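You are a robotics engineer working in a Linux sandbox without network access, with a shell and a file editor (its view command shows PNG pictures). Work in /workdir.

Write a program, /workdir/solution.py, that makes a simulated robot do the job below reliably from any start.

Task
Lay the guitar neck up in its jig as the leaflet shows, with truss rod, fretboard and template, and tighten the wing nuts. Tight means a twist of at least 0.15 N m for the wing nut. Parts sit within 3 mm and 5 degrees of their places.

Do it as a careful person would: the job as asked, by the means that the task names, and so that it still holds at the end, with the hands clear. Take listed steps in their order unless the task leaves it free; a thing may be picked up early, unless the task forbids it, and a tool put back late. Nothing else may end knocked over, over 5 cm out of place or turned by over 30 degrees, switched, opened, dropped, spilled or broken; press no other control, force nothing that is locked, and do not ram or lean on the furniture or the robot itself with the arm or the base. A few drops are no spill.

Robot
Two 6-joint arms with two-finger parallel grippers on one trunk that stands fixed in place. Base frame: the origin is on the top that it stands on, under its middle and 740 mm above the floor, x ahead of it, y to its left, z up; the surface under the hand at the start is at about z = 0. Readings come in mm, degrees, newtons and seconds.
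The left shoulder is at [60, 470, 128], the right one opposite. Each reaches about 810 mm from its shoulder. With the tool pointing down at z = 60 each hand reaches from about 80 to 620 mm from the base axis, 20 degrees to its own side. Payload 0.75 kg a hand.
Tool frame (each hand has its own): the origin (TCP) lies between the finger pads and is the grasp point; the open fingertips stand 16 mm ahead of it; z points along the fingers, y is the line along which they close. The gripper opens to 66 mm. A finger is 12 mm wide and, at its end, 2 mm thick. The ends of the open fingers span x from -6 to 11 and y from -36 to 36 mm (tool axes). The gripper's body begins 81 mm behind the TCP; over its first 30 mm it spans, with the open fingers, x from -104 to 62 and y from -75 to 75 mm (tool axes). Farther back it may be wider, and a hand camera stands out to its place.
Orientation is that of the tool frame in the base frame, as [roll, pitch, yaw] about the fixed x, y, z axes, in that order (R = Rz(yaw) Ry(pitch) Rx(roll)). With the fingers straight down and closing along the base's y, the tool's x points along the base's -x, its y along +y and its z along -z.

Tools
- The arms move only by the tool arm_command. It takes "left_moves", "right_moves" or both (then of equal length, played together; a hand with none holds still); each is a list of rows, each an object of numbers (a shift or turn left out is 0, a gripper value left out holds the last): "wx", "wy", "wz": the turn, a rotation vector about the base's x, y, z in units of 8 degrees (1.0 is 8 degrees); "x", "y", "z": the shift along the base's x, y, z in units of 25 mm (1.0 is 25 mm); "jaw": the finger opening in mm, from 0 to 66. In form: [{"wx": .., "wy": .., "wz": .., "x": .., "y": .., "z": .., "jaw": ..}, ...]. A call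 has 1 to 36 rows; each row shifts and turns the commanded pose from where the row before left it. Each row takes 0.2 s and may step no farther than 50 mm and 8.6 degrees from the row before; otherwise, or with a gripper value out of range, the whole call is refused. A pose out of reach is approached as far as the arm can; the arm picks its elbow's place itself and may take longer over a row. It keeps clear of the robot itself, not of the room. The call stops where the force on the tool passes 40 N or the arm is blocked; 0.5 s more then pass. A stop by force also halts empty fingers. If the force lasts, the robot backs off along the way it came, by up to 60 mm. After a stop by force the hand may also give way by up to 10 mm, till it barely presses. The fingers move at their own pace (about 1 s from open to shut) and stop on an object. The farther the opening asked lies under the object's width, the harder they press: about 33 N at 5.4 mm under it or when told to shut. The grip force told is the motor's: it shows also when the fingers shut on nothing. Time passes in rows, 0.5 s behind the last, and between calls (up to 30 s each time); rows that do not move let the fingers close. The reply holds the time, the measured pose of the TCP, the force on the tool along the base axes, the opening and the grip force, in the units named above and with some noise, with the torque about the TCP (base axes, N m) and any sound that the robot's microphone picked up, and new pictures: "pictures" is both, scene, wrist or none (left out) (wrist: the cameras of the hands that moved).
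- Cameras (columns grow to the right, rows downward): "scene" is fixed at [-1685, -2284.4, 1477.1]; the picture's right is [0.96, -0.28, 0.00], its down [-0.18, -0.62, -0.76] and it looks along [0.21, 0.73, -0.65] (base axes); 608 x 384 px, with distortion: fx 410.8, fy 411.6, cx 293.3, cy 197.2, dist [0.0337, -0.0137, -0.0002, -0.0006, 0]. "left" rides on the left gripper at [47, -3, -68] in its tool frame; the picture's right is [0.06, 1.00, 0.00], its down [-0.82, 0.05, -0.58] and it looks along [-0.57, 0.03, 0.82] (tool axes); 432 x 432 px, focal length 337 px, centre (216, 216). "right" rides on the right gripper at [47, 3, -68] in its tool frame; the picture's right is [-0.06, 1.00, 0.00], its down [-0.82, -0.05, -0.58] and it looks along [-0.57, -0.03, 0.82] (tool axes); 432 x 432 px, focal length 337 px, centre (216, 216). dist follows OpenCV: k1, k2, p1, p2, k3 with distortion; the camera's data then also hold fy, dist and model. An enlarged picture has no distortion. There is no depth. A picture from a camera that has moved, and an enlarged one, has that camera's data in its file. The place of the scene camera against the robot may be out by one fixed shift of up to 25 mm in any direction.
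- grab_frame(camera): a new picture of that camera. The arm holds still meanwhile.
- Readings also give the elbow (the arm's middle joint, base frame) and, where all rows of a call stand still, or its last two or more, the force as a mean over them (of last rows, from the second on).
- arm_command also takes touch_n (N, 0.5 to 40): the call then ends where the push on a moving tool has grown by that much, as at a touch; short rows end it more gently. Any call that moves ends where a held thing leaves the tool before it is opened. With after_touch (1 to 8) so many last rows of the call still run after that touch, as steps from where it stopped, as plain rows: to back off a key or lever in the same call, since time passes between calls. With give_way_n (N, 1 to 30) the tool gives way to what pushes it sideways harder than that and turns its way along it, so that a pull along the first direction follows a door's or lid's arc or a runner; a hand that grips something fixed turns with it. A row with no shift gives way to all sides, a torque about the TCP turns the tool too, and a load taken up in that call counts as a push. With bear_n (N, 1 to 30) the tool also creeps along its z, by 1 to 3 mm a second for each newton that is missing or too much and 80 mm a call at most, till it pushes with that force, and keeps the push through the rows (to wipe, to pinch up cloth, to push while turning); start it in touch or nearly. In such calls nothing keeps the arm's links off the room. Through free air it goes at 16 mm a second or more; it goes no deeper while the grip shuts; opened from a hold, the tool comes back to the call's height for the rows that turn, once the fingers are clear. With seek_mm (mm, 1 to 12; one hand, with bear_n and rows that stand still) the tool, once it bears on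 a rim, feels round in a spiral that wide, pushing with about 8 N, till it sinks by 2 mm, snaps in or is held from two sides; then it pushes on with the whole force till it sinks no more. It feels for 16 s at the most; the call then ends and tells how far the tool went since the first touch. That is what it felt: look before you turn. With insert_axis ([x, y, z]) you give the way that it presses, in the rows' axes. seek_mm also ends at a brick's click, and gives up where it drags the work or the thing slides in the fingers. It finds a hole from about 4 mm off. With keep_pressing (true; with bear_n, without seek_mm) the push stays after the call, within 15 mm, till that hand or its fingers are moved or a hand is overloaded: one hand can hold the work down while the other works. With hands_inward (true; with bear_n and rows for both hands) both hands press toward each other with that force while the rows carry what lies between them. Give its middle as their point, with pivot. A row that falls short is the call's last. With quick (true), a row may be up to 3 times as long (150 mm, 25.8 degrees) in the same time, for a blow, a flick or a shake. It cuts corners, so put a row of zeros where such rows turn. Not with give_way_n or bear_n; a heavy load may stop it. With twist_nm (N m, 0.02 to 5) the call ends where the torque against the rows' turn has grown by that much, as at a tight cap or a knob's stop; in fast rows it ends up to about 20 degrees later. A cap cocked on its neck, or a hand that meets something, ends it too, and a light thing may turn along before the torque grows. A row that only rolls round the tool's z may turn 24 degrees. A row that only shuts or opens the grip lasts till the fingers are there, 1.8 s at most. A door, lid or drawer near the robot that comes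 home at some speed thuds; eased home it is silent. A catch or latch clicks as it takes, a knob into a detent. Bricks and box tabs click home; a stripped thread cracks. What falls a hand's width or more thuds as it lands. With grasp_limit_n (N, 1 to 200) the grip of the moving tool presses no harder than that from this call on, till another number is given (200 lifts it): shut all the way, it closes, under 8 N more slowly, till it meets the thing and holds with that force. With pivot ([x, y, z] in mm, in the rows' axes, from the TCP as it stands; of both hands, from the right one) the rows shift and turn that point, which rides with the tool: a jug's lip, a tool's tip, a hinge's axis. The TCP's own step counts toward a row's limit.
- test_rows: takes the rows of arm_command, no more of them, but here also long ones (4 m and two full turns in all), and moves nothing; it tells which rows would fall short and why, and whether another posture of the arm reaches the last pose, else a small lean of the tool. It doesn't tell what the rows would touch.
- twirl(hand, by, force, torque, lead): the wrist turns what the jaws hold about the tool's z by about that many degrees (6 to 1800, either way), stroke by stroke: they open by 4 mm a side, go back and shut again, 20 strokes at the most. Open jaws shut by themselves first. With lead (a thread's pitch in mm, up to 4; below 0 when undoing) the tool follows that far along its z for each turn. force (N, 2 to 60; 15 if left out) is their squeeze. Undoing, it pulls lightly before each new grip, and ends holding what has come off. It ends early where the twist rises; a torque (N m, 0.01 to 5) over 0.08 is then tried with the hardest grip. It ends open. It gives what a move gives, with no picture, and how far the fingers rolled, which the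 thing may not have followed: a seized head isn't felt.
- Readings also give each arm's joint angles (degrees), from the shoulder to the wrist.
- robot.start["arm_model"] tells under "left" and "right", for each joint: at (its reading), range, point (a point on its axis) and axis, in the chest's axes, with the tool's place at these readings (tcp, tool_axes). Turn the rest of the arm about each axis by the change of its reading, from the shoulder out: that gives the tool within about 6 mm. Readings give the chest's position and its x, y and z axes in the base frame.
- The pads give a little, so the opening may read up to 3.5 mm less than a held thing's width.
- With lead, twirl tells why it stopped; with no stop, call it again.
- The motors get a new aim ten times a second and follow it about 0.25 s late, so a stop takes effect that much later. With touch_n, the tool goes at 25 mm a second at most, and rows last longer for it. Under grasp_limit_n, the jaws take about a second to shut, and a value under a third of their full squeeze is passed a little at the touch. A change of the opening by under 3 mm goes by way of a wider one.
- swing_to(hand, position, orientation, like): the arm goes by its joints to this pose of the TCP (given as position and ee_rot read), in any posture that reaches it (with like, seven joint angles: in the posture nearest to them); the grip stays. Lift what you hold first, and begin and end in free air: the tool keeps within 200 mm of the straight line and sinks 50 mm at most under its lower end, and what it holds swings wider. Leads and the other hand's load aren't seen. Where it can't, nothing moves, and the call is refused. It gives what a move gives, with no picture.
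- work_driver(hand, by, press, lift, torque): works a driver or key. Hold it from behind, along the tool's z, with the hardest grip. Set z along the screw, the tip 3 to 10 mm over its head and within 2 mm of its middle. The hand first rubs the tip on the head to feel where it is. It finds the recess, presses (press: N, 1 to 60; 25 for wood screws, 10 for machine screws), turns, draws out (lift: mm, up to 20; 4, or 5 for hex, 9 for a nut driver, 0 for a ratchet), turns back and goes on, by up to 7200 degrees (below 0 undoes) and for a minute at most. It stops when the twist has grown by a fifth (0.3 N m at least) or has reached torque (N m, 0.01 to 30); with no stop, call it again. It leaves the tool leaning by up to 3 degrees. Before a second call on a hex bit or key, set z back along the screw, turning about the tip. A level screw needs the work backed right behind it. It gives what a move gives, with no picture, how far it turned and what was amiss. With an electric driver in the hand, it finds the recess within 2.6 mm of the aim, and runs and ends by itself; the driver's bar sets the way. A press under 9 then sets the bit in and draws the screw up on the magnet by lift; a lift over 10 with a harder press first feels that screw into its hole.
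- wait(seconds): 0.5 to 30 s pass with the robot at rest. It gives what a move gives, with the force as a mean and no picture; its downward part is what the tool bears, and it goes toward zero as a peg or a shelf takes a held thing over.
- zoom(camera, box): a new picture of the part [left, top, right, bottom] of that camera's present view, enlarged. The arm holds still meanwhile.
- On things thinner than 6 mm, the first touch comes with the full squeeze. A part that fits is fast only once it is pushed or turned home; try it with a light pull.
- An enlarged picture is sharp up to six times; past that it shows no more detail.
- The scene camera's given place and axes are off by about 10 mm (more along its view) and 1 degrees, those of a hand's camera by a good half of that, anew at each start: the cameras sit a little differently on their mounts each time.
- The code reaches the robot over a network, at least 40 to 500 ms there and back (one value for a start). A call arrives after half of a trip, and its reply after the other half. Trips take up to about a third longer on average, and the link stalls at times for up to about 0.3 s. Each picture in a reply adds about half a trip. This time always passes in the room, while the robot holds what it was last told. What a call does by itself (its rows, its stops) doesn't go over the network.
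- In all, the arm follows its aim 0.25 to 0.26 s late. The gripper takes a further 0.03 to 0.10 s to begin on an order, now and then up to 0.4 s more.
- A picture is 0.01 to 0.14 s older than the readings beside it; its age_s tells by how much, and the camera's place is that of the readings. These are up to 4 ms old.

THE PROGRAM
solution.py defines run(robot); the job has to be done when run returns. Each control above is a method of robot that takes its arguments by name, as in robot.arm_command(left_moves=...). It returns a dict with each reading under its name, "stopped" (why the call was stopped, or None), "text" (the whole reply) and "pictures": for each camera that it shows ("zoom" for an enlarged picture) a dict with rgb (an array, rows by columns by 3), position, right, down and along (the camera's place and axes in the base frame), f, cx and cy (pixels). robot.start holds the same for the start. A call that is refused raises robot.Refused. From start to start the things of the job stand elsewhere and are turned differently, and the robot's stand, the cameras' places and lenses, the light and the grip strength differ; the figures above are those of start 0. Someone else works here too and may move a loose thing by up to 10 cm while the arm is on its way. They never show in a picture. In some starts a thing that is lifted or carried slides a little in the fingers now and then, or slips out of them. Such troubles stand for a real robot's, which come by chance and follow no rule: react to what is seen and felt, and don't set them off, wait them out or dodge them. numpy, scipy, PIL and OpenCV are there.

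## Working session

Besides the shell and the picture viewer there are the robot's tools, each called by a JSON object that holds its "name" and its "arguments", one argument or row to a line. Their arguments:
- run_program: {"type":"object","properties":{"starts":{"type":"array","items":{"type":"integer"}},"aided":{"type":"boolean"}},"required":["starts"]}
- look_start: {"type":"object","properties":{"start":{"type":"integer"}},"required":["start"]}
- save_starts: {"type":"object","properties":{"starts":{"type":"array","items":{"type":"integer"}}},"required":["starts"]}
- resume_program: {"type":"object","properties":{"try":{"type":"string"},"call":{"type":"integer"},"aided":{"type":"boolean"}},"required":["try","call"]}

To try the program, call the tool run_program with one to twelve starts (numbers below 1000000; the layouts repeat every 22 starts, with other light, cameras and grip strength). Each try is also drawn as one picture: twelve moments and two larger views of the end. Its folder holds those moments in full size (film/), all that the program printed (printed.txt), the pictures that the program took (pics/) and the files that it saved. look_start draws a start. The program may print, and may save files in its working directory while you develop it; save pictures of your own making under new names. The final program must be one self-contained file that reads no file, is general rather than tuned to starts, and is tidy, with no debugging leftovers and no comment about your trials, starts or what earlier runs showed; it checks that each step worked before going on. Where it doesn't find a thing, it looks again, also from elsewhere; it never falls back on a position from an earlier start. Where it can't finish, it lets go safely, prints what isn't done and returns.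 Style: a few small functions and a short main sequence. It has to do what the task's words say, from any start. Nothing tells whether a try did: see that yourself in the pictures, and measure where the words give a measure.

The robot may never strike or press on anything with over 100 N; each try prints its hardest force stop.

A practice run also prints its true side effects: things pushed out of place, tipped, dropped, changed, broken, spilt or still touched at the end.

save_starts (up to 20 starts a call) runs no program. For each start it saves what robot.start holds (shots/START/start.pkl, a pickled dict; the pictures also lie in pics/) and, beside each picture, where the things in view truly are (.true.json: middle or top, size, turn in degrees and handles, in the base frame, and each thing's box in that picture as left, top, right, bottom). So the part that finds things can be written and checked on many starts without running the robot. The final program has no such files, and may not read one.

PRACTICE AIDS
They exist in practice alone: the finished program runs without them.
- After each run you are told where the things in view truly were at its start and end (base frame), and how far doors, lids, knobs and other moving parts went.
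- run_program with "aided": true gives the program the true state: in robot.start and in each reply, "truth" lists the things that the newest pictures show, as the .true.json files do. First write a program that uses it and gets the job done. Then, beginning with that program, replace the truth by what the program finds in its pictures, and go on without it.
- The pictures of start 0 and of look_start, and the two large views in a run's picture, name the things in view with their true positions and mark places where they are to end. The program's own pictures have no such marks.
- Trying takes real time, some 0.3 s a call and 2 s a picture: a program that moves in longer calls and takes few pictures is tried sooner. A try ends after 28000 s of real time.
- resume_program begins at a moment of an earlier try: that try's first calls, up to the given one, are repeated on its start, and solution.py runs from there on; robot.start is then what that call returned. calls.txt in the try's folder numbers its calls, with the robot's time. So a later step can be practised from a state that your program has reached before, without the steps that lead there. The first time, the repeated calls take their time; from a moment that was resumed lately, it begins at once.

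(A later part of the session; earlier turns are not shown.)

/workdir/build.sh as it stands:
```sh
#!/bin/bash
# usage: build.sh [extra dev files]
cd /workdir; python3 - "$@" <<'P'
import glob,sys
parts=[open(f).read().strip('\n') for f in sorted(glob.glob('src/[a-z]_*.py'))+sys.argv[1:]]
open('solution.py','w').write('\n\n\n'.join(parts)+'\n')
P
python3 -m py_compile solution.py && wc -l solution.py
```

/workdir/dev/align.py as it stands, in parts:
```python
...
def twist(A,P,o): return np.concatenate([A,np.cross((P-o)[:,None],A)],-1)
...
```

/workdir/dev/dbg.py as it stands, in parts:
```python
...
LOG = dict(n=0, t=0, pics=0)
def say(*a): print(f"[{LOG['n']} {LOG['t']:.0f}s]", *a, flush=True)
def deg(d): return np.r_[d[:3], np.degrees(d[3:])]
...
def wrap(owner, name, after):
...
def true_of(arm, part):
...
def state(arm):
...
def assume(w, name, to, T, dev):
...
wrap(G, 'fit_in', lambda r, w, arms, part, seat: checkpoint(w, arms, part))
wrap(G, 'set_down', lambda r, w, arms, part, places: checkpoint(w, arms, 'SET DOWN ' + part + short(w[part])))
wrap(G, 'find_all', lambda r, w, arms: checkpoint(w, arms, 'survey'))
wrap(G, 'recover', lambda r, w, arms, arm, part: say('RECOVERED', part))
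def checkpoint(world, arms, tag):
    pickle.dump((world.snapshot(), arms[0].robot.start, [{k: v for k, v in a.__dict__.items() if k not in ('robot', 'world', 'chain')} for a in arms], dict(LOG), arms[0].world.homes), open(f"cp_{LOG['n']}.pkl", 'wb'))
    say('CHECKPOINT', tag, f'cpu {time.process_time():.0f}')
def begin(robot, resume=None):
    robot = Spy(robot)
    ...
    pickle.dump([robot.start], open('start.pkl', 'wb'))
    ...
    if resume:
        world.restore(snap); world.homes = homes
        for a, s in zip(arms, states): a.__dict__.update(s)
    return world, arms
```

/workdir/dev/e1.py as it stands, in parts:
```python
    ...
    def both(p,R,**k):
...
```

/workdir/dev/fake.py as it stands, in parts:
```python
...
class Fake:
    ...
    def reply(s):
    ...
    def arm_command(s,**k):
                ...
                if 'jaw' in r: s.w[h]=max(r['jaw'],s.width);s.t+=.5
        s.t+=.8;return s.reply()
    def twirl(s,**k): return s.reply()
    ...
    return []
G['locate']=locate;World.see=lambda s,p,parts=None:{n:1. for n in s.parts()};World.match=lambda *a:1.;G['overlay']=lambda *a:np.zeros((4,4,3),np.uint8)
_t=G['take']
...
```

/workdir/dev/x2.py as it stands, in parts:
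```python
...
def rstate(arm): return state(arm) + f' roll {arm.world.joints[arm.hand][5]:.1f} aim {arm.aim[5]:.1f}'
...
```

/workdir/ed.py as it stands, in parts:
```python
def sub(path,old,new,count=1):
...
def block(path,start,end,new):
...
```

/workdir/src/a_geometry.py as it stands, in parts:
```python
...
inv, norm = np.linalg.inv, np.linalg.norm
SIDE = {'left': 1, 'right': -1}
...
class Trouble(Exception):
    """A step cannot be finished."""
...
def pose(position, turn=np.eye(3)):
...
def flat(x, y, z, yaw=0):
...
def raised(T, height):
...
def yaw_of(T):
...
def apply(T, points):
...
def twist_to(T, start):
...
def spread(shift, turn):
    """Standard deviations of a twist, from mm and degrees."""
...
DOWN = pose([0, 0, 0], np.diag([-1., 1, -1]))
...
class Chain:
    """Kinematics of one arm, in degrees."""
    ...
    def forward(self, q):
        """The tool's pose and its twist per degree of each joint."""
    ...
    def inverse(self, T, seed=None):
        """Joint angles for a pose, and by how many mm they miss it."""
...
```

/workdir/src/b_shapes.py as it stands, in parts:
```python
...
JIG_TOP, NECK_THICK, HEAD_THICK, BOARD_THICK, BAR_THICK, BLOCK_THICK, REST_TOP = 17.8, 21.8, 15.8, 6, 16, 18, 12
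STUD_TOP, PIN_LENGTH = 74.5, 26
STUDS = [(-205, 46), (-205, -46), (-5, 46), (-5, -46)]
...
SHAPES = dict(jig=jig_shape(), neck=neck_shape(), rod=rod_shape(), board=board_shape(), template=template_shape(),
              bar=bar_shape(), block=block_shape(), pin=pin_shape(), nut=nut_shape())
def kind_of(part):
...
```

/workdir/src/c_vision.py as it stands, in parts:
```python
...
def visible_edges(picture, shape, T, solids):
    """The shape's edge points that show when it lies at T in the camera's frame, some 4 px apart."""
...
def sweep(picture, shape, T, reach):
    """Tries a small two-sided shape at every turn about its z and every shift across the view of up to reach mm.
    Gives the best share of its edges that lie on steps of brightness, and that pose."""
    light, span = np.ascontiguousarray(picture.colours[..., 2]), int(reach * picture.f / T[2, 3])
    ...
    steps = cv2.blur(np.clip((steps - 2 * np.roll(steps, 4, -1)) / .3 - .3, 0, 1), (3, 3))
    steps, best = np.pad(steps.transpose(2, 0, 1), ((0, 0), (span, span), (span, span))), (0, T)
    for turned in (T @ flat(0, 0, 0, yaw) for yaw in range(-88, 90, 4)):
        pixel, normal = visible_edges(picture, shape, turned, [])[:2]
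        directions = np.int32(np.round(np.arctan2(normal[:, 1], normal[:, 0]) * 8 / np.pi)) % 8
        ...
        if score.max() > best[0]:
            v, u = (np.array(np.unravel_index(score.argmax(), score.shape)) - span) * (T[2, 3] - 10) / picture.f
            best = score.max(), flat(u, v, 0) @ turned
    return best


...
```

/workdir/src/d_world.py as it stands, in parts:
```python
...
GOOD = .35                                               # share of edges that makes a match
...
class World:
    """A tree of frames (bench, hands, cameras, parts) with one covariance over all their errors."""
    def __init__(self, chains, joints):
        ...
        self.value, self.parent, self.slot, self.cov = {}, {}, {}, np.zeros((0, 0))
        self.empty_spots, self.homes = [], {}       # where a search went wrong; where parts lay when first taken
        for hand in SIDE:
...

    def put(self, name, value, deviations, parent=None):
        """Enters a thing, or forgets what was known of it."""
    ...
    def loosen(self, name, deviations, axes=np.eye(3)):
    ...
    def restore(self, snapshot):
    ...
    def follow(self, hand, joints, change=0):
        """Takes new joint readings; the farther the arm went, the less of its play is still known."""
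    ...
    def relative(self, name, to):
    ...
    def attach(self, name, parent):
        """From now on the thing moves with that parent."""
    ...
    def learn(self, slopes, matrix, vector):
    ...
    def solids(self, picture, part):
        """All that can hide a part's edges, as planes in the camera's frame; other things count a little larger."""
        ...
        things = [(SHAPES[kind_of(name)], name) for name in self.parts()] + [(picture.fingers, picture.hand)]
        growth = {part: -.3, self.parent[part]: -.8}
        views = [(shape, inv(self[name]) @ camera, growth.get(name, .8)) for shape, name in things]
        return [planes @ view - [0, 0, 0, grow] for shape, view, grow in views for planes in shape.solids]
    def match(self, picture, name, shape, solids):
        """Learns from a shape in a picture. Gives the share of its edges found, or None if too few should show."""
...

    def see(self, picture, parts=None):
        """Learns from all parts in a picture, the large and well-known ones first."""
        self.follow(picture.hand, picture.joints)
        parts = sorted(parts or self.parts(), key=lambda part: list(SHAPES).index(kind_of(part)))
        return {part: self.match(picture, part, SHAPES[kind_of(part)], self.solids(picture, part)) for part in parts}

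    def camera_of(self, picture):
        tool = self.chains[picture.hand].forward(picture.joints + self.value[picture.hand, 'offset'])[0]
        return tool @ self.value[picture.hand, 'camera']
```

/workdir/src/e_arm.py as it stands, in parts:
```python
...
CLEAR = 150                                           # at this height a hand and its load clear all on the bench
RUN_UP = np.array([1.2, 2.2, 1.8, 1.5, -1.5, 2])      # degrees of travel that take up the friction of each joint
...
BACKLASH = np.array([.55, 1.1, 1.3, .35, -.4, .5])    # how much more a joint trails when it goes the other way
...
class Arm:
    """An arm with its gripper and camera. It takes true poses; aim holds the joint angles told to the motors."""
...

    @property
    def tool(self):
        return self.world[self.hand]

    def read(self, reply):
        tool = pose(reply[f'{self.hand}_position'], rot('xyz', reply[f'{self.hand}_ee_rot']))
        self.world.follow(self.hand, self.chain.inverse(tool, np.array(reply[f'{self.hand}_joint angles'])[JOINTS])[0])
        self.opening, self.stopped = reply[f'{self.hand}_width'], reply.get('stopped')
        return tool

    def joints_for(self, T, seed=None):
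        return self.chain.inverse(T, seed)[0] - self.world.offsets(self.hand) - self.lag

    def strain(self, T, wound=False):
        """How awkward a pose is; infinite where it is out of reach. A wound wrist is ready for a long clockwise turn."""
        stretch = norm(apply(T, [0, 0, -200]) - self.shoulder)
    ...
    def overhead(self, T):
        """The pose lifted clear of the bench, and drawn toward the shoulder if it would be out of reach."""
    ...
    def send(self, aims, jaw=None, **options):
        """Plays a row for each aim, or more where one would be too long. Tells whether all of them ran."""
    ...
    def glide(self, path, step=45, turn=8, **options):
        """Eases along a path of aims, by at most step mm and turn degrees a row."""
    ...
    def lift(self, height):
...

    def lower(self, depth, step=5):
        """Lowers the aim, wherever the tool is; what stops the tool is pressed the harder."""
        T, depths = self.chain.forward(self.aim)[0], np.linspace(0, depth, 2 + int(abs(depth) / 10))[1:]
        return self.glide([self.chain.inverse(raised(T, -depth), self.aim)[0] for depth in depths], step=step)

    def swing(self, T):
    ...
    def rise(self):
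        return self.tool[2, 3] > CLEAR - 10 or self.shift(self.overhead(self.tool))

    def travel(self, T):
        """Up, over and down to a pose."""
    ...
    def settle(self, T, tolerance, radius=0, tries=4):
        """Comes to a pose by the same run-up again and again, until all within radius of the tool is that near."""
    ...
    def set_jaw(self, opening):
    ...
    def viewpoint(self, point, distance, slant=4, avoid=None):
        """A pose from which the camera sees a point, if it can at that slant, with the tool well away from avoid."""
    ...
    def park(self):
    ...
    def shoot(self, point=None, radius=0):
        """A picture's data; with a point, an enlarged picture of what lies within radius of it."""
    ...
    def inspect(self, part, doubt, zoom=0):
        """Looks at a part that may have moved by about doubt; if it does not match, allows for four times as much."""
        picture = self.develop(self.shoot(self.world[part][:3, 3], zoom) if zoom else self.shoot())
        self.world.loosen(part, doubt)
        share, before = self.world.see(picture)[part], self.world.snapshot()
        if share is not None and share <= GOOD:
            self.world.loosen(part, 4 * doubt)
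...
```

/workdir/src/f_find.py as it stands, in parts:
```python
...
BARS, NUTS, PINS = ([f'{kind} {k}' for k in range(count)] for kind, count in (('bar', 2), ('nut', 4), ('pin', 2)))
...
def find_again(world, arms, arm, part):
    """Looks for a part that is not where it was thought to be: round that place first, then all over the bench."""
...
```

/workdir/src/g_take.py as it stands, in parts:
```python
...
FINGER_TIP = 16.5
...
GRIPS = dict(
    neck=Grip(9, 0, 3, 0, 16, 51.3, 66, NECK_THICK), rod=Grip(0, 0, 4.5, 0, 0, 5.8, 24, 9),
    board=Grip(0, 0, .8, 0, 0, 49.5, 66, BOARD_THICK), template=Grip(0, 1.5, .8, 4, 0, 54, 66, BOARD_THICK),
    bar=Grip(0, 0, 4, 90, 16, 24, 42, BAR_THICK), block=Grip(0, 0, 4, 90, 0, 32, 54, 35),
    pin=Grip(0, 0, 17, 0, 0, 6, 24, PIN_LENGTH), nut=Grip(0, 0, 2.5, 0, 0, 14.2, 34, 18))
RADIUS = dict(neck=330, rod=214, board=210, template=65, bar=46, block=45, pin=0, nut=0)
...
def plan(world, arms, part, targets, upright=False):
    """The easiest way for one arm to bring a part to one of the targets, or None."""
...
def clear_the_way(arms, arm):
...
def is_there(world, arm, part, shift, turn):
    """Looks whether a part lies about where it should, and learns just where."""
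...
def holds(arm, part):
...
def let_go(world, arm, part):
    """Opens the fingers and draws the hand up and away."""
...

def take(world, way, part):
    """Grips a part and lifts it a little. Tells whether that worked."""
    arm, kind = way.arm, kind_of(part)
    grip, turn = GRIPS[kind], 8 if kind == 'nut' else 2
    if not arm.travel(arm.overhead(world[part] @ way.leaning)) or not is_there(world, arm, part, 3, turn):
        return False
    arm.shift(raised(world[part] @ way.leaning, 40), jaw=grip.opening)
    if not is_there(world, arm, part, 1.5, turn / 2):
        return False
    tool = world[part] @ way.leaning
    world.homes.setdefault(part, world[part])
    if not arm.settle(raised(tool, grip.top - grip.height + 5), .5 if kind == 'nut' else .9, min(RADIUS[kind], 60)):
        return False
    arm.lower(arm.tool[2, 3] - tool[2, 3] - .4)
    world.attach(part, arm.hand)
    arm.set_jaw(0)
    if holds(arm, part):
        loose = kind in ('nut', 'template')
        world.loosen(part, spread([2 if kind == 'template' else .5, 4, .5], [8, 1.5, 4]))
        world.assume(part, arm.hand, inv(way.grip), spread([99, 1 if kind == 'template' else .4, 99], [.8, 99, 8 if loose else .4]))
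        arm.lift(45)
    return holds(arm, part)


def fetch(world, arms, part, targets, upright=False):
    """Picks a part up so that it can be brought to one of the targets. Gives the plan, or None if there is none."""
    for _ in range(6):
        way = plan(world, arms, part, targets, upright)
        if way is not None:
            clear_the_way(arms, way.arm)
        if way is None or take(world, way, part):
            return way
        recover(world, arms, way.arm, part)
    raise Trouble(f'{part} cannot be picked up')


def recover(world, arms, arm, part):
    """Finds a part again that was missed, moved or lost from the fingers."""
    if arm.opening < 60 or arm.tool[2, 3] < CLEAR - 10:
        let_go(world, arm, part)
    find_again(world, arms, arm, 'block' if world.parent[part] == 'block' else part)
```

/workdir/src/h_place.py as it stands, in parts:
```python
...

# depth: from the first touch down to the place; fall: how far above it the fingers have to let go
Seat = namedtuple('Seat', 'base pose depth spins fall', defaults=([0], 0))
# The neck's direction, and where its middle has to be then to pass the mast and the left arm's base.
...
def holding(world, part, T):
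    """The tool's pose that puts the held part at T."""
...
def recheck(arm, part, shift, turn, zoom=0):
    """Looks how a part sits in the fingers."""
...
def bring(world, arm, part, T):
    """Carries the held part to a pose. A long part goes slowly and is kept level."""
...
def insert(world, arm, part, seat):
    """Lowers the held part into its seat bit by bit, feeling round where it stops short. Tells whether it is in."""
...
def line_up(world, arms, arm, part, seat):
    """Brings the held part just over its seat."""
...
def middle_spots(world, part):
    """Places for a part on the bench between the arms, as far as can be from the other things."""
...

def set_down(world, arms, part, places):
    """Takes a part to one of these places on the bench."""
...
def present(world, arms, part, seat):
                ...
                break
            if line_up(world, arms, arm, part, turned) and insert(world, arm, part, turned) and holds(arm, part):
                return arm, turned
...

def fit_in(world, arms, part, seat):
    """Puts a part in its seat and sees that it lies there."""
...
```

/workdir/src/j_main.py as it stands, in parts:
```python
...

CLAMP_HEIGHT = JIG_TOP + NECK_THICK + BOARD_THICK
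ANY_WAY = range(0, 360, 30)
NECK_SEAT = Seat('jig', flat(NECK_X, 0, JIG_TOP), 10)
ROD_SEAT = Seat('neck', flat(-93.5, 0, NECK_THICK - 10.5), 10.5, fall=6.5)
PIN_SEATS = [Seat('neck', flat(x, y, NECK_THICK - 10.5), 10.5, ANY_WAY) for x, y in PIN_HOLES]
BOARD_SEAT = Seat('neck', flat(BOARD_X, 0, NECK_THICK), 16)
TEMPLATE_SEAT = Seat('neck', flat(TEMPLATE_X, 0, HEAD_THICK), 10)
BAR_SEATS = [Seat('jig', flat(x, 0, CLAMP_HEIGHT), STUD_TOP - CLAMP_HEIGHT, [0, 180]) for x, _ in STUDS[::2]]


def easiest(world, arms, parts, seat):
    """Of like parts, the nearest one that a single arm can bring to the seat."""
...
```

View /workdir/pics/a.png

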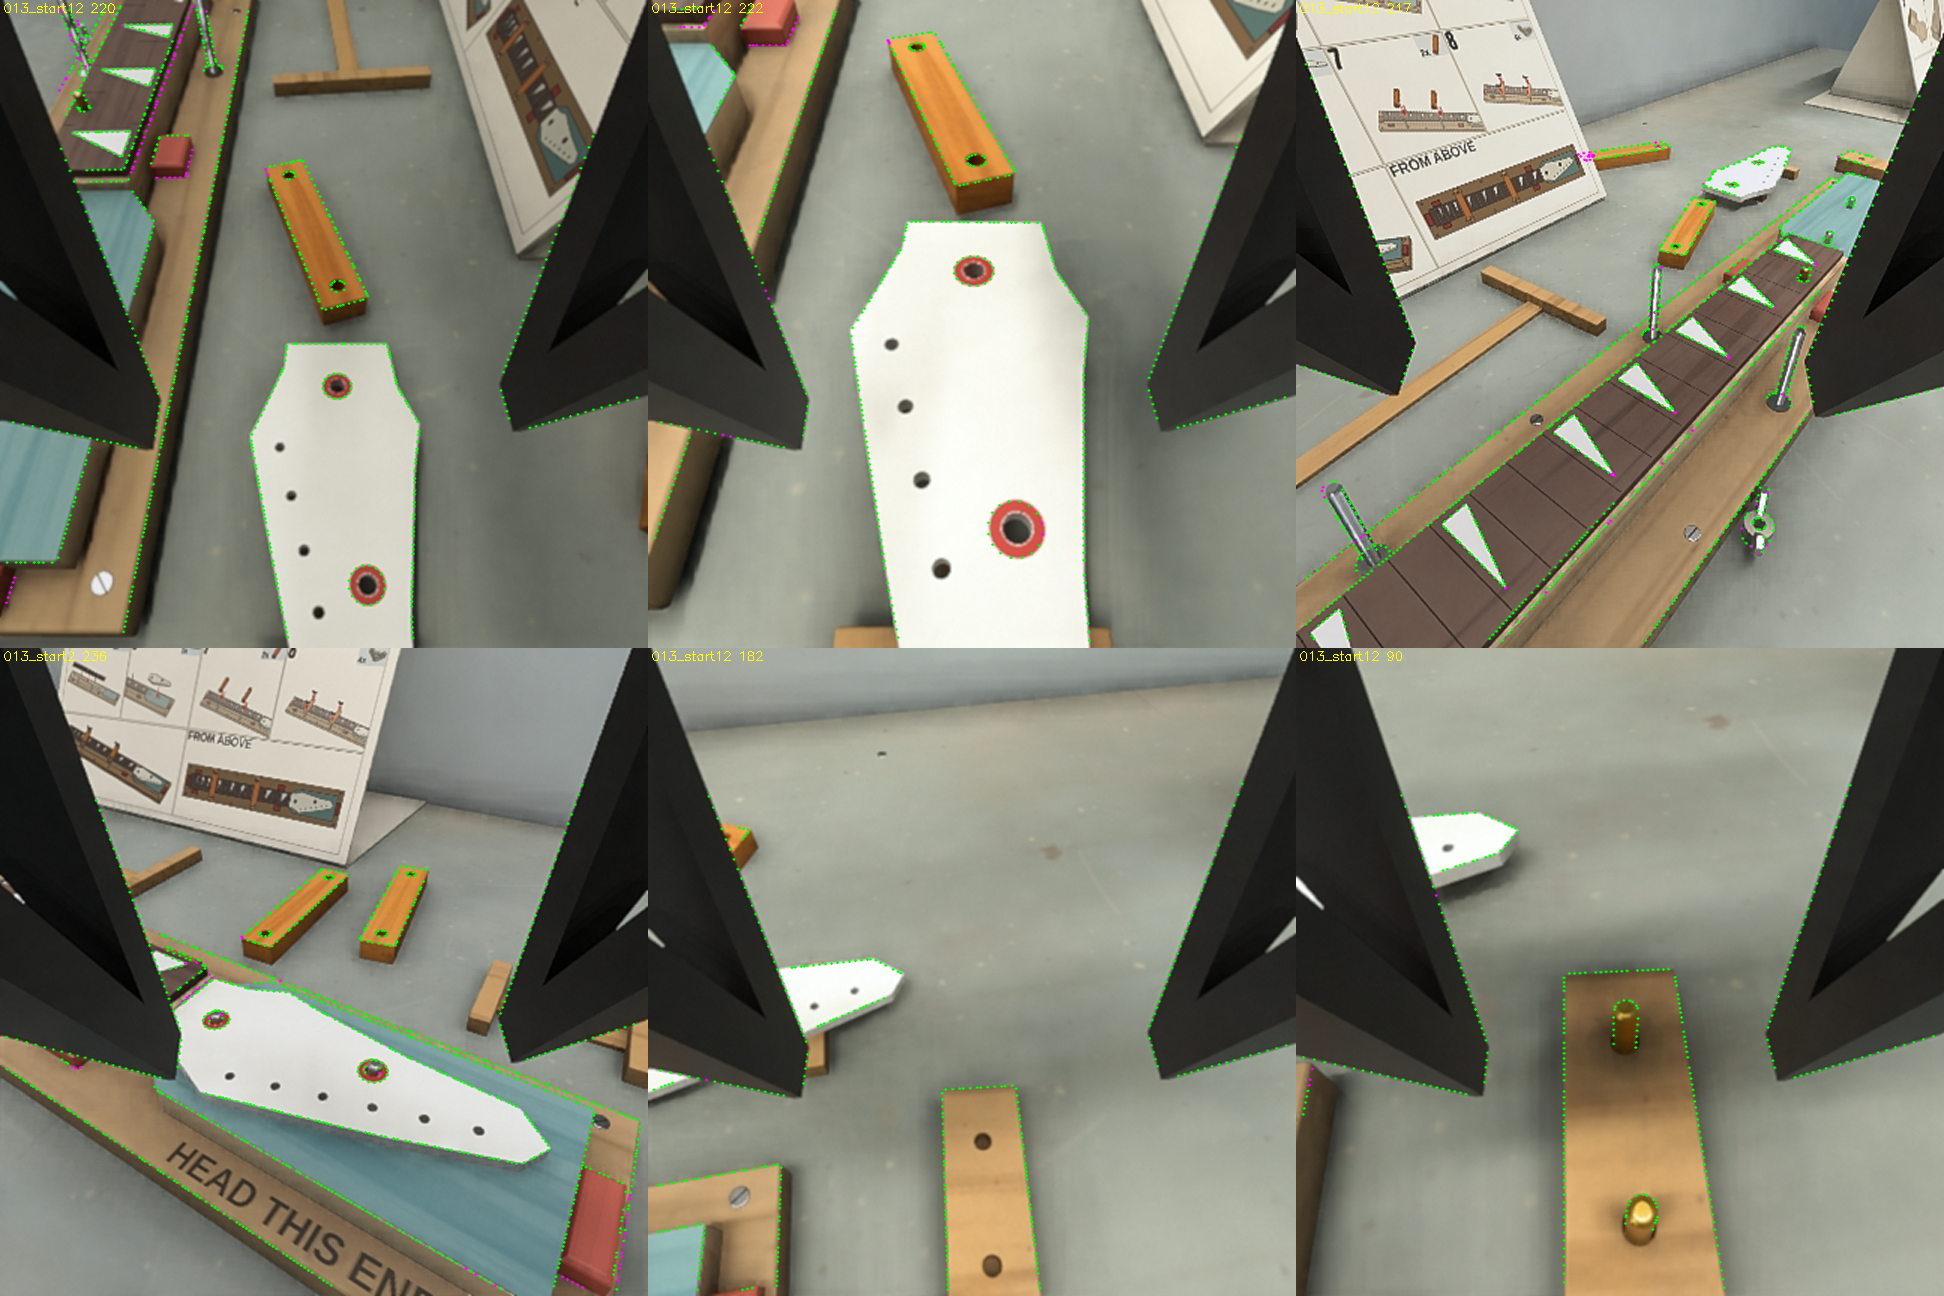

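```bash
cd /workdir; python3 - <<'E'
from ed import *
# ---- vision
sub('src/c_vision.py','''    Gives the best share of its edges that lie on steps of brightness, and that pose."""''','''    Gives the best share of its edges that lie on steps of brightness, with that shift in pixels and that turn."""''')
sub('src/c_vision.py','''(span, span), (span, span))), (0, T)
    for turned in (T @ flat(0, 0, 0, yaw) for yaw in range(-88, 90, 4)):
        pixel, normal = visible_edges(picture, shape, turned, [])[:2]''','''(span, span), (span, span))), (0, None, 0)
    for yaw in range(-88, 90, 4):
        pixel, normal = visible_edges(picture, shape, T @ flat(0, 0, 0, yaw), [])[:2]''')
sub('src/c_vision.py','''            v, u = (np.array(np.unravel_index(score.argmax(), score.shape)) - span) * (T[2, 3] - 10) / picture.f
            best = score.max(), flat(u, v, 0) @ turned
''','''            best = score.max(), np.array(np.unravel_index(score.argmax(), score.shape))[::-1] - span, yaw
''')
# ---- world
sub('src/d_world.py',"# where a search went wrong; where parts lay when first taken","# where a search went wrong; the places each part was taken from")
sub('src/d_world.py','''        growth = {part: -.3, self.parent[part]: -.8}
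''','''        growth = {name: 2.5 for name in self.parts() if self.parent[name] == part} | {part: -.3, self.parent[part]: -.8}
''')
block('src/d_world.py','    def see(self','    def camera_of','''    def see(self, picture, parts=None):
        """Learns from the parts in a picture, the large and well-known ones first, and from nuts only when held."""
        self.follow(picture.hand, picture.joints)
        parts = parts or [part for part in self.parts() if kind_of(part) != 'nut' or self.parent[part] in SIDE]
        parts = sorted(parts, key=lambda part: list(SHAPES).index(kind_of(part)))
        return {part: self.match(picture, part, SHAPES[kind_of(part)], self.solids(picture, part)) for part in parts}

    def see_nut(self, picture, nut, doubt):
        """Learns where an upright nut lies and how it is turned. Tells whether it shows."""
        self.see(picture)
        T, slopes = self.relative(nut, (picture.hand, 'camera'))
        score, shift, yaw = sweep(picture, SHAPES['nut'], T, 14)
        if score > GOOD:
            self.loosen(nut, doubt)
            self.learn(picture.slopes(apply(T, [(0, 0, 10)]), T[:3, 3])[0] @ slopes, np.eye(2), shift)
            self.value[nut] = self.value[nut] @ flat(0, 0, 0, yaw)
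        return score > GOOD

''')
# ---- arm
sub('src/e_arm.py','''    def read(self, reply):''','''    @property
    def roll(self):
        """The wrist's turn, clockwise as seen from behind the fingers."""
        return self.world.joints[self.hand][5] * self.clockwise

    @property
    def give(self):
        """By how many mm something holds the tool above its aim."""
        return (self.chain.forward(self.world.joints[self.hand] - self.lag)[0] - self.chain.forward(self.aim)[0])[2, 3]

    @property
    def is_up(self):
        return self.tool[2, 3] > CLEAR - 18

    def read(self, reply):''')
sub('src/e_arm.py','return self.tool[2, 3] > CLEAR - 10 or self.shift','return self.is_up or self.shift')
sub('src/e_arm.py','''    def lower(self, depth, step=5):
        """Lowers the aim, wherever the tool is; what stops the tool is pressed the harder."""
        T, depths = self.chain.forward(self.aim)[0], np.linspace(0, depth, 2 + int(abs(depth) / 10))[1:]
        return self.glide([self.chain.inverse(raised(T, -depth), self.aim)[0] for depth in depths], step=step)
''','''    def sunk(self, depth):
        return self.chain.inverse(raised(self.chain.forward(self.aim)[0], -depth), self.aim)[0]

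    def lower(self, depth, step=5):
        """Lowers the aim, wherever the tool is; what stops the tool is pressed the harder."""
        return self.glide([self.sunk(part) for part in np.linspace(0, depth, 2 + int(abs(depth) / 10))[1:]], step=step)
''')
sub('src/e_arm.py','''if zoom else self.shoot())
''','''if zoom else self.shoot())
        if kind_of(part) == 'nut' and self.world.parent[part] != self.hand:
            return self.world.see_nut(picture, part, doubt)
''')
# ---- take
block('src/g_take.py','def take(',None,'''def take(world, way, part):
    """Grips a part and lifts it a little. Tells whether that worked."""
    arm, kind = way.arm, kind_of(part)
    grip = GRIPS[kind]
    arm.shift(raised(world[part] @ way.leaning, 40), jaw=grip.opening)
    if not is_there(world, arm, part, 1.5, 1):
        return False
    tool = world[part] @ way.leaning
    world.homes.setdefault(part, []).append(world[part])
    if not arm.settle(raised(tool, grip.top - grip.height + 5), .5 if kind == 'nut' else .9, min(RADIUS[kind], 60)):
        return False
    arm.lower(arm.tool[2, 3] - tool[2, 3] - .4)
    world.attach(part, arm.hand)
    arm.set_jaw(0)
    if holds(arm, part):
        shift, turn = dict(template=(1, 8), nut=(.4, 8)).get(kind, (.4, .4))
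        world.loosen(part, spread([2 if kind == 'template' else .5, 4, .5], [8, 1.5, 4]))
        world.assume(part, arm.hand, inv(way.grip), spread([99, shift, 99], [.8, 99, turn]))
        arm.lift(45)
    return holds(arm, part)


def fetch(world, arms, part, targets, upright=False):
    """Picks a part up so that it can be brought to one of the targets. Gives the plan, or None if there is none."""
    for _ in range(8):
        way, planned = plan(world, arms, part, targets, upright), world[part]
        if way is None:
            return None
        clear_the_way(arms, way.arm)
        if way.arm.travel(way.arm.overhead(planned @ way.leaning)) and is_there(world, way.arm, part, 3, 2):
            if (abs(twist_to(world[part], planned)) > spread(12, 12)).any():
                continue
            if take(world, way, part):
                return way
        recover(world, arms, way.arm, part)
    raise Trouble(f'{part} cannot be picked up')


def recover(world, arms, arm, part):
    """Finds a part again that was missed, moved or lost from the fingers."""
    if arm.opening < 60 or not arm.is_up:
        let_go(world, arm, part)
    find_again(world, arms, arm, 'block' if world.parent[part] == 'block' else part)
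''')
# ---- place
sub('src/h_place.py','''# depth: from the first touch down to the place; fall: how far above it the fingers have to let go
Seat = namedtuple('Seat', 'base pose depth spins fall', defaults=([0], 0))''','''# depth: from the first touch down to the place; fall: how far above it the fingers have to let go;
# blind: whether the held part hides what it has to fit on
Seat = namedtuple('Seat', 'base pose depth spins fall blind', defaults=([0], 0, False))''')
block('src/h_place.py','def set_down','def fit_in','''def put_down(world, arm, part, place):
    """Lays the held part on the bench or on its rest. Tells whether it lies there."""
    if not bring(world, arm, part, raised(place, 40)) or not holds(arm, part):
        return False
    recheck(arm, part, 1.5, 2)
    arm.settle(holding(world, part, raised(place, 8)), 3)
    arm.lower(world[part][2, 3] - place[2, 3] + 3)
    let_go(world, arm, part)
    world.put(part, flat(*world[part][:2, 3], place[2, 3], yaw_of(world[part])), spread([1, 1, .1], [.03, .03, 1]))
    return is_there(world, arm, part, 2, 3)


def move_to(world, arms, part, places):
    """Takes a part to one of these places on the bench."""
    for _ in range(4):
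        way = fetch(world, arms, part, places)
        if way is None:
            break
        if put_down(world, way.arm, part, way.target):
            return
        recover(world, arms, way.arm, part)
    raise Trouble(f'{part} cannot be set down')


def preview(world, arms, seat):
    """Looks at a seat with an empty hand, since the neck may have shifted between its stops."""
    point = (world[seat.base] @ seat.pose)[:3, 3]
    arm = min(arms, key=lambda arm: norm(arm.shoulder - point))
    view = arm.viewpoint(point, 230)
    clear_the_way(arms, arm)
    if view is not None and arm.travel(view):
        world.loosen('board', spread([.5, .3, 0], 0))
        arm.inspect(seat.base, spread([1, .7, .1], [.03, .02, .15]))


def lower_into(world, arm, part, seat):
    """Carries the held part to its seat and tries a few times to get it in."""
    for attempt in range(4):
        over = raised(world[seat.base] @ seat.pose, seat.depth + 25)
        if not (arm.lift(25) if attempt else bring(world, arm, part, over)) or not holds(arm, part):
            return False
        if line_up(world, arm, part, seat) and insert(world, arm, part, seat) and holds(arm, part):
            return True
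    return False


def present(world, arms, part, seat):
    """Brings a part into its seat, by way of the bench's middle if no arm reaches both. Gives the arm that holds it
    there and the seat as the part is turned."""
    for _ in range(5):
        if seat.blind:
            preview(world, arms, seat)
        seats = [seat._replace(pose=seat.pose @ flat(0, 0, 0, spin)) for spin in seat.spins]
        targets = [world[seat.base] @ turned.pose for turned in seats]
        way = fetch(world, arms, part, targets, kind_of(part) == 'nut')
        if way is None:
            load = 'block' if world.parent[part] == 'block' else part
            move_to(world, arms, load, middle_spots(world, load))
            continue
        turned = next(turned for turned, target in zip(seats, targets) if target is way.target)
        if lower_into(world, way.arm, part, turned):
            return way.arm, turned
        if holds(way.arm, part) and kind_of(part) == 'pin':
            break
        if not (holds(way.arm, part) and way.arm.lift(45) and put_down(world, way.arm, part, world.homes[part][-1])):
            recover(world, arms, way.arm, part)
    raise Trouble(f'{part} does not go in')


''')
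sub('src/h_place.py','def lower_into(world, arm,','def lower_into(world, arms, arm,')
sub('src/h_place.py','if line_up(world, arm, part','if line_up(world, arms, arm, part')
sub('src/h_place.py','if lower_into(world, way.arm','if lower_into(world, arms, way.arm')
open('/workdir/src/i_nuts.py','w').write('''# ---------------------------------------------------------------- screwing the nuts down

CLAMP_HEIGHT = JIG_TOP + NECK_THICK + BOARD_THICK
NUT_DOWN, THREAD_TOP, PITCH = CLAMP_HEIGHT + BAR_THICK, STUD_TOP - 6.5, 1
STROKE_END = 155            # the wrist's roll at which each stroke ends
SNUG, TIGHT = .2, .3        # N m


def rolled(arm, aim, roll):
    return np.r_[aim[:5], roll * arm.clockwise]


def nut_grip(world, nut):
    """The tool's pose on the hub of a nut that sits on its stud, with the fingertips well clear of the bar."""
    height = world.value[nut][2, 3]
    return raised(world[nut], max(2.5, NUT_DOWN + 5 - height)) @ DOWN @ flat(0, 0, -FINGER_TIP)


def turn_nut(world, arm, nut, torque, step=24):
    """Shuts the fingers and turns the nut clockwise, pressing it on while it is high. Tells whether the twist rose."""
    start, press = arm.roll, 3 * (world.value[nut][2, 3] > THREAD_TOP - 1.5)
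    end = rolled(arm, arm.sunk(press), STROKE_END)
    aims = np.linspace(arm.aim, end, 2 + int((STROKE_END - start) / step))
    if press:
        aims[1:, :5] = end[:5]
    arm.send(aims[:36], jaw=0, quick=True, twist_nm=torque)
    angle = arm.roll - start
    world.value[nut] = world.value[nut] @ flat(0, 0, -angle / 360 * PITCH, -angle)
    return 'torque' in (arm.stopped or '')


def wind_back(world, arm, nut):
    """Opens the fingers, turns the wrist back clear of the wings and comes down round the hub again."""
    if arm.adrift:
        arm.set_jaw(54)
        arm.lift(20)
    q = arm.joints_for(nut_grip(world, nut), arm.aim)
    q = rolled(arm, q, (q[5] * arm.clockwise + 160) % 180 - 160)
    arm.send([arm.aim, rolled(arm, q - RUN_UP, arm.roll), q - RUN_UP], jaw=54, quick=True)
    tool = nut_grip(world, nut)
    arm.settle(min((tool, tool @ flat(0, 0, 0, 180)), key=lambda T: abs(yaw_of(inv(arm.tool) @ T))), 1.5, tries=3)


def sits_on_stud(world, arm, nut):
    """Looks how high a nut sits on its stud and how it is turned."""
    if arm.opening < 50:
        arm.set_jaw(54)
    return arm.inspect(nut, spread([.1, .1, 2], [.05, .05, 1]), zoom=50)


def screw_down(world, arm, nut, gap):
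    """Turns a nut stroke by stroke till it should be gap over the bar. Tells whether the twist rose before that."""
    while world.value[nut][2, 3] > NUT_DOWN + gap:
        wind_back(world, arm, nut)
        if turn_nut(world, arm, nut, SNUG):
            return True
        if not holds(arm, nut):
            break
    return False


def start_nut(world, arms, nut, seat):
    """Puts a nut on its stud and runs it down till it nearly touches the bar. Gives the arm that did it."""
    for _ in range(3):
        arm = present(world, arms, nut, seat)[0]
        yaw = yaw_of(inv(world['jig']) @ world[nut])
        world.put(nut, seat.pose @ flat(0, 0, 0, yaw), spread([.2, .2, .5], [.3, .3, 2]), 'jig')
        turn_nut(world, arm, nut, SNUG)
        for _ in range(4):
            screw_down(world, arm, nut, 1.2)
            if not sits_on_stud(world, arm, nut):
                break
            if world.value[nut][2, 3] < NUT_DOWN + 3:
                let_go(world, arm, nut)
                return arm
        recover(world, arms, arm, nut)
    raise Trouble(f'{nut} does not go on its stud')


def tighten(world, arms, arm, nut):
    """Tightens a nut; it counts as tight when it lies on the bar and a slow turn from a fresh grip meets the twist."""
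    clear_the_way(arms, arm)
    arm.travel(min((raised(nut_grip(world, nut), 30) @ flat(0, 0, 0, spin) for spin in (0, 180)), key=arm.strain))
    for _ in range(5):
        if sits_on_stud(world, arm, nut) and screw_down(world, arm, nut, -3) and sits_on_stud(world, arm, nut):
            wind_back(world, arm, nut)
            if turn_nut(world, arm, nut, TIGHT, step=2) and holds(arm, nut) and sits_on_stud(world, arm, nut):
                if world.value[nut][2, 3] < NUT_DOWN + 3:
                    return let_go(world, arm, nut)
    raise Trouble(f'{nut} does not get tight')
''')
sub('src/j_main.py','CLAMP_HEIGHT = JIG_TOP + NECK_THICK + BOARD_THICK\n','')
sub('src/j_main.py','HEAD_THICK), 10)','HEAD_THICK), 10, blind=True)')
sub('src/j_main.py','''for x, _ in STUDS[::2]]
''','''for x, _ in STUDS[::2]]
NUT_SEATS = [Seat('jig', flat(x, y, THREAD_TOP), STUD_TOP - THREAD_TOP, ANY_WAY) for x, y in STUDS]
''')
block('src/j_main.py','def easiest',None,'''def in_turn(world, arms, parts, seats):
    """Pairs each seat with the nearest of the like parts that are left, if can be one that a single arm can bring."""
    parts = list(parts)
    for seat in seats:
        place = world[seat.base] @ seat.pose
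        targets = [place @ flat(0, 0, 0, spin) for spin in seat.spins]
        parts.sort(key=lambda part: (plan(world, arms, part, targets, part in NUTS) is None,
                                     norm(world[part][:2, 3] - place[:2, 3])))
        yield parts.pop(0), seat


def fit_pins(world, arms):
    """Sets both pins; if their block had to be carried over, it goes back to where it stood."""
    for pin, seat in zip(PINS, PIN_SEATS):
        fit_in(world, arms, pin, seat)
    if 'block' in world.homes:
        move_to(world, arms, 'block', world.homes['block'][:1])


def fit_bars(world, arms):
    for bar, seat in in_turn(world, arms, BARS, BAR_SEATS):
        fit_in(world, arms, bar, seat)


def fit_nuts(world, arms):
    """Runs all four nuts down before it tightens any, so that the bars stay level."""
    started = [(start_nut(world, arms, nut, seat), nut) for nut, seat in in_turn(world, arms, NUTS, NUT_SEATS)]
    for arm, nut in reversed(started):
        tighten(world, arms, arm, nut)


def clear_hands(world, arms):
    """Lays back whatever is still held, and takes both hands out of the way."""
    for arm in arms:
        for part in world.parts():
            if world.parent[part] == arm.hand and holds(arm, part):
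                arm.lift(45)
                put_down(world, arm, part, world.homes[part][-1])
        if arm.opening < 50:
            arm.set_jaw(54)
        arm.park()


STEPS = {
    'finding the parts': find_all,
    'neck': lambda world, arms: fit_in(world, arms, 'neck', NECK_SEAT),
    'truss rod': lambda world, arms: fit_in(world, arms, 'rod', ROD_SEAT),
    'pins': fit_pins,
    'fretboard': lambda world, arms: fit_in(world, arms, 'board', BOARD_SEAT),
    'template': lambda world, arms: fit_in(world, arms, 'template', TEMPLATE_SEAT),
    'clamp bars': fit_bars,
    'wing nuts': fit_nuts}


def run(robot):
    chains = {hand: Chain(robot.start, hand) for hand in SIDE}
    world = World(chains, {hand: chains[hand].home for hand in SIDE})
    arms, left_to_do = [Arm(robot, world, hand) for hand in SIDE], list(STEPS)
    try:
        for name, step in STEPS.items():
            step(world, arms)
            left_to_do.remove(name)
    except (Trouble, robot.Refused) as trouble:
        print(f'Stopped: {trouble}. Not done: {", ".join(left_to_do)}.')
    clear_hands(world, arms)
''')
# ---- dev
sub('dev/dbg.py',"wrap(G, 'set_down'","wrap(G, 'move_to'")
sub('dev/dbg.py',"def checkpoint(",'''def rstate(arm): return state(arm) + f' roll {arm.roll:.1f}'
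wrap(G, 'sweep', lambda r, *a: say('sweep', f'{r[0]:.2f}', r[1], r[2]))
wrap(G, 'turn_nut', lambda r, w, arm, nut, torque, **k: say('TURN', nut, torque, r, f'z {w.value[nut][2,3] - NUT_DOWN:.1f}', rstate(arm)))
wrap(G, 'sits_on_stud', lambda r, w, arm, nut: say('ON STUD', nut, r, f'z {w.value[nut][2,3] - NUT_DOWN:.1f}', true_of(arm, BARS[int(np.argmin([norm(w[b][:3,3] - w[nut][:3,3]) for b in BARS]))]) if LOG.get('truth') else ''))
wrap(G, 'start_nut', lambda r, w, arms, nut, seat: checkpoint(w, arms, 'started ' + nut))
wrap(G, 'tighten', lambda r, w, arms, arm, nut: checkpoint(w, arms, 'TIGHT ' + nut))
wrap(G, 'preview', lambda r, w, arms, seat: say('neck at', deg(twist_to(w.value['neck'], NECK_SEAT.pose))))
def checkpoint(''')
sub('dev/dbg.py',"world.restore(snap); world.homes = homes","world.restore(snap); world.homes = {k: v if isinstance(v, list) else [v] for k, v in homes.items()}")
sub('dev/dbg.py',"wrap(G, 'find_all', lambda r, w, arms: checkpoint(w, arms, 'survey'))","wrap(STEPS, 'finding the parts', lambda r, w, arms: checkpoint(w, arms, 'survey'))")
E
cat > dev/x3.py <<'E'
def run(robot):
    t = robot.start['time']
    if t > 500:
        world, arms = begin(robot, '/workdir/runs/013_start2/cp_318.pkl')
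        try: fit_nuts(world, arms)
        except Exception: traceback.print_exc()
        clear_hands(world, arms); return
    world, arms = begin(robot, '/workdir/runs/013_start12/cp_217.pkl')
    try: trials(world, arms)
    except Exception: traceback.print_exc()
def err(world, part, seat): return deg(twist_to(world.relative(part, seat.base)[0], seat.pose))
def rosette(arm, top, n=35, first=.3):
    aims = []
    for k, a in enumerate(np.r_[np.linspace(first, top, n - 1), 0]):
        s = a * (-1) ** (k // 2) * (1 if k % 2 else .55); th = k // 2 * 2.4 / 2 * .62
        aims.append(arm.aim + np.r_[0, 0, 0, s * np.cos(th) - BACKLASH[3] / 2, s * np.sin(th) - BACKLASH[4] / 2, -1.2 * min(a, 1) * np.sin(k * .9) - .25])
    return aims + [arm.aim]
def spiral(arm, top, n=35, first=.3):
    return [arm.aim + np.r_[0, 0, 0, a * np.cos(k * 1.1) - BACKLASH[3] / 2, a * np.sin(k * 1.1) - BACKLASH[4] / 2, np.sin(k * .47) - .25] for k, a in enumerate(np.linspace(first, top, n))] + [arm.aim]
def trials(world, arms):
    part, seat = 'template', TEMPLATE_SEAT
    preview(world, arms, seat)
    arm = fetch(world, arms, part, [world['neck'] @ seat.pose]).arm
    bring(world, arm, part, raised(world['neck'] @ seat.pose, 35))
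    def touch(dx, dy):
        s = seat._replace(pose=seat.pose @ flat(dx, dy, 0)); line_up(world, arms, arm, part, s)
        arm.lower(err(world, part, seat)[2] - 7, step=3); e = err(world, part, seat); say('TOUCH', dx, dy, e, 'give', arm.give); return e
    def out(tag):
        e = err(world, part, seat); say('RESULT', tag, 'IN' if e[2] < 8.2 else 'out', e, rstate(arm)); arm.lift(28)
    touch(0, 0); out('plain')
    touch(0, 4.5)
    for q in spiral(arm, 1.3)[1::1]:
        arm.send([q]); say('  step', err(world, part, seat), f'give {arm.give:.1f}', arm.robot.last[arm.hand + '_wrist_force'])
    out('steps')
    for dx, dy in ((1.5, 0), (0, -1.5), (-1.2, 1.2), (0, 0), (1.7, 1.7), (-2.2, -1)):
        for how in ('rosette', 'spiral', 'seek'):
            if touch(dx, dy)[2] > 8.2:
                if how == 'seek':
                    r = arm.robot.arm_command(**{arm.hand + '_moves': [{'x': 0}] * 2}, bear_n=8, seek_mm=4); arm.read(r); arm.aim, arm.adrift = world.joints[arm.hand] - arm.lag, True
                else: arm.send(globals()[how](arm, 1.3))
                out(f'{how} {dx} {dy}')
            else: out(f'direct {dx} {dy}')
E
cat > dev/x4.py <<'E'
def run(robot):
    world, arms = begin(robot)
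    try:
        for name, step in STEPS.items(): step(world, arms)
        say('ALL DONE')
    except Exception: traceback.print_exc()
    clear_hands(world, arms)
E
python3 - <<'E'
from ed import *
sub('dev/fake.py',"s.t+=.8;return s.reply()","s.t+=.8;r=s.reply()\n        if 'twist_nm' in k:\n            s.n=getattr(s,'n',0)+1\n            if s.n>41 and (s.n%2 or k['twist_nm']>.25): r['stopped']='the torque grew'\n        return r")
sub('dev/fake.py',"G['locate']=locate;","G['locate']=locate;World.see_nut=lambda *a:True;")
E
./build.sh dev/dbg.py dev/x4.py && OMP_NUM_THREADS=1 python3 dev/fake.py 1 | cut -c1-170 | grep -v -E "look|settle|lower|lift|jaw|plan" | tail -40
```

```text
1667 solution.py
[496 949s] TURN nut 3 0.2 False z 2.1 tool [321.79 -30.17  83.23] give [ 0.02 -0.01  0.   -0.   -0.    0.02] F [0, 0, 0] M [0, 0, 0] w 14.2 roll 155.0
[499 957s] TURN nut 3 0.2 False z 1.6 tool [321.79 -30.16  83.1 ] give [ 0.02 -0.01  0.    0.   -0.    0.02] F [0, 0, 0] M [0, 0, 0] w 14.2 roll 155.0
[502 965s] TURN nut 3 0.2 False z 1.1 tool [321.79 -30.17  83.1 ] give [ 0.02 -0.01  0.    0.   -0.    0.02] F [0, 0, 0] M [0, 0, 0] w 14.2 roll 155.0
[504 967s] ON STUD nut 3 True z 1.1 
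[507 974s] CHECKPOINT started nut 3 cpu 33
[510 977s] ON STUD nut 3 True z 1.1 
[513 985s] TURN nut 3 0.2 False z 0.6 tool [321.88 -30.14  83.12] give [ 0.02 -0.01  0.    0.   -0.    0.02] F [0, 0, 0] M [0, 0, 0] w 14.2 roll 155.0
[516 993s] TURN nut 3 0.2 False z 0.1 tool [321.79 -30.17  83.1 ] give [ 0.02 -0.01  0.    0.   -0.    0.02] F [0, 0, 0] M [0, 0, 0] w 14.2 roll 155.0
[519 1001s] NOTE arm_command the torque grew 
[519 1001s] TURN nut 3 0.2 True z -0.4 tool [321.79 -30.16  83.1 ] give [0. 0. 0. 0. 0. 0.] F [0, 0, 0] M [0, 0, 0] w 14.2 roll 155.0
[521 1003s] ON STUD nut 3 True z -0.4 
[527 1023s] NOTE arm_command the torque grew 
[527 1023s] TURN nut 3 0.3 True z -0.6 tool [322.08 -30.19  83.11] give [0. 0. 0. 0. 0. 0.] F [0, 0, 0] M [0, 0, 0] w 14.2 roll 44.1
[529 1025s] ON STUD nut 3 True z -0.6 
[532 1032s] CHECKPOINT TIGHT nut 3 cpu 35
[535 1035s] ON STUD nut 1 True z 1.1 
[538 1043s] NOTE arm_command the torque grew 
[538 1043s] TURN nut 1 0.2 True z 0.6 tool [413.77 -30.13  83.1 ] give [0. 0. 0. 0. 0. 0.] F [0, 0, 0] M [0, 0, 0] w 14.2 roll 155.0
[540 1044s] ON STUD nut 1 True z 0.6 
[546 1065s] NOTE arm_command the torque grew 
[546 1065s] TURN nut 1 0.3 True z 0.4 tool [414.03 -30.19  83.1 ] give [0. 0. 0. 0. 0. 0.] F [0, 0, 0] M [0, 0, 0] w 14.2 roll 44.1
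[548 1066s] ON STUD nut 1 True z 0.4 
[551 1073s] CHECKPOINT TIGHT nut 1 cpu 36
[555 1078s] ON STUD nut 2 True z 1.1 
[558 1086s] NOTE arm_command the torque grew 
[558 1086s] TURN nut 2 0.2 True z 0.6 tool [321.79 170.05  83.1 ] give [0. 0. 0. 0. 0. 0.] F [0, 0, 0] M [0, 0, 0] w 14.2 roll 155.0
[560 1088s] ON STUD nut 2 True z 0.6 
[566 1108s] NOTE arm_command the torque grew 
[566 1108s] TURN nut 2 0.3 True z 0.4 tool [321.83 169.85  83.1 ] give [0. 0. 0. 0. 0. 0.] F [0, 0, 0] M [0, 0, 0] w 14.2 roll 44.9
[568 1110s] ON STUD nut 2 True z 0.4 
[571 1117s] CHECKPOINT TIGHT nut 2 cpu 36
[574 1120s] ON STUD nut 0 True z 1.1 
[577 1128s] NOTE arm_command the torque grew 
[577 1128s] TURN nut 0 0.2 True z 0.6 tool [413.76 170.01  83.1 ] give [0. 0. 0. 0. 0. 0.] F [0, 0, 0] M [0, 0, 0] w 14.2 roll 155.0
[579 1129s] ON STUD nut 0 True z 0.6 
[585 1150s] NOTE arm_command the torque grew 
[585 1150s] TURN nut 0 0.3 True z 0.4 tool [413.86 169.84  83.1 ] give [0. 0. 0. 0. 0. 0.] F [0, 0, 0] M [0, 0, 0] w 14.2 roll 44.1
[587 1151s] ON STUD nut 0 True z 0.4 
[590 1158s] CHECKPOINT TIGHT nut 0 cpu 37
[590 1158s] ALL DONE
```

```bash
cd /workdir; ./build.sh dev/dbg.py dev/x3.py; sed -n '217p;218p' runs/013_start12/calls.txt; tail -2 runs/013_start2/calls.txt; head -3 runs/013_start2/calls.txt
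```

```text
1702 solution.py
217 421.1 s grab_frame
218 423.7 s swing_to
317 574.8 s swing_to
318 575.0 s grab_frame
1 1.2 s swing_to
2 1.4 s grab_frame
3 3.0 s swing_to
```

```bash
cd /workdir; grep -E "^\[318 .*look" runs/013_start2/printed.txt | cut -c1-80; sed -i "s/t = robot.start\['time'\]/t = robot.start.get('time') or 600 * ('right' in robot.start['pictures']); print('resumed at', t)/" dev/x3.py; ./build.sh dev/dbg.py dev/x3.py
```

```text
[318 575s] look right jig:0.51 neck:0.88 board:0.80 bar 0:0.59 bar 1:0.79
1702 solution.py
```

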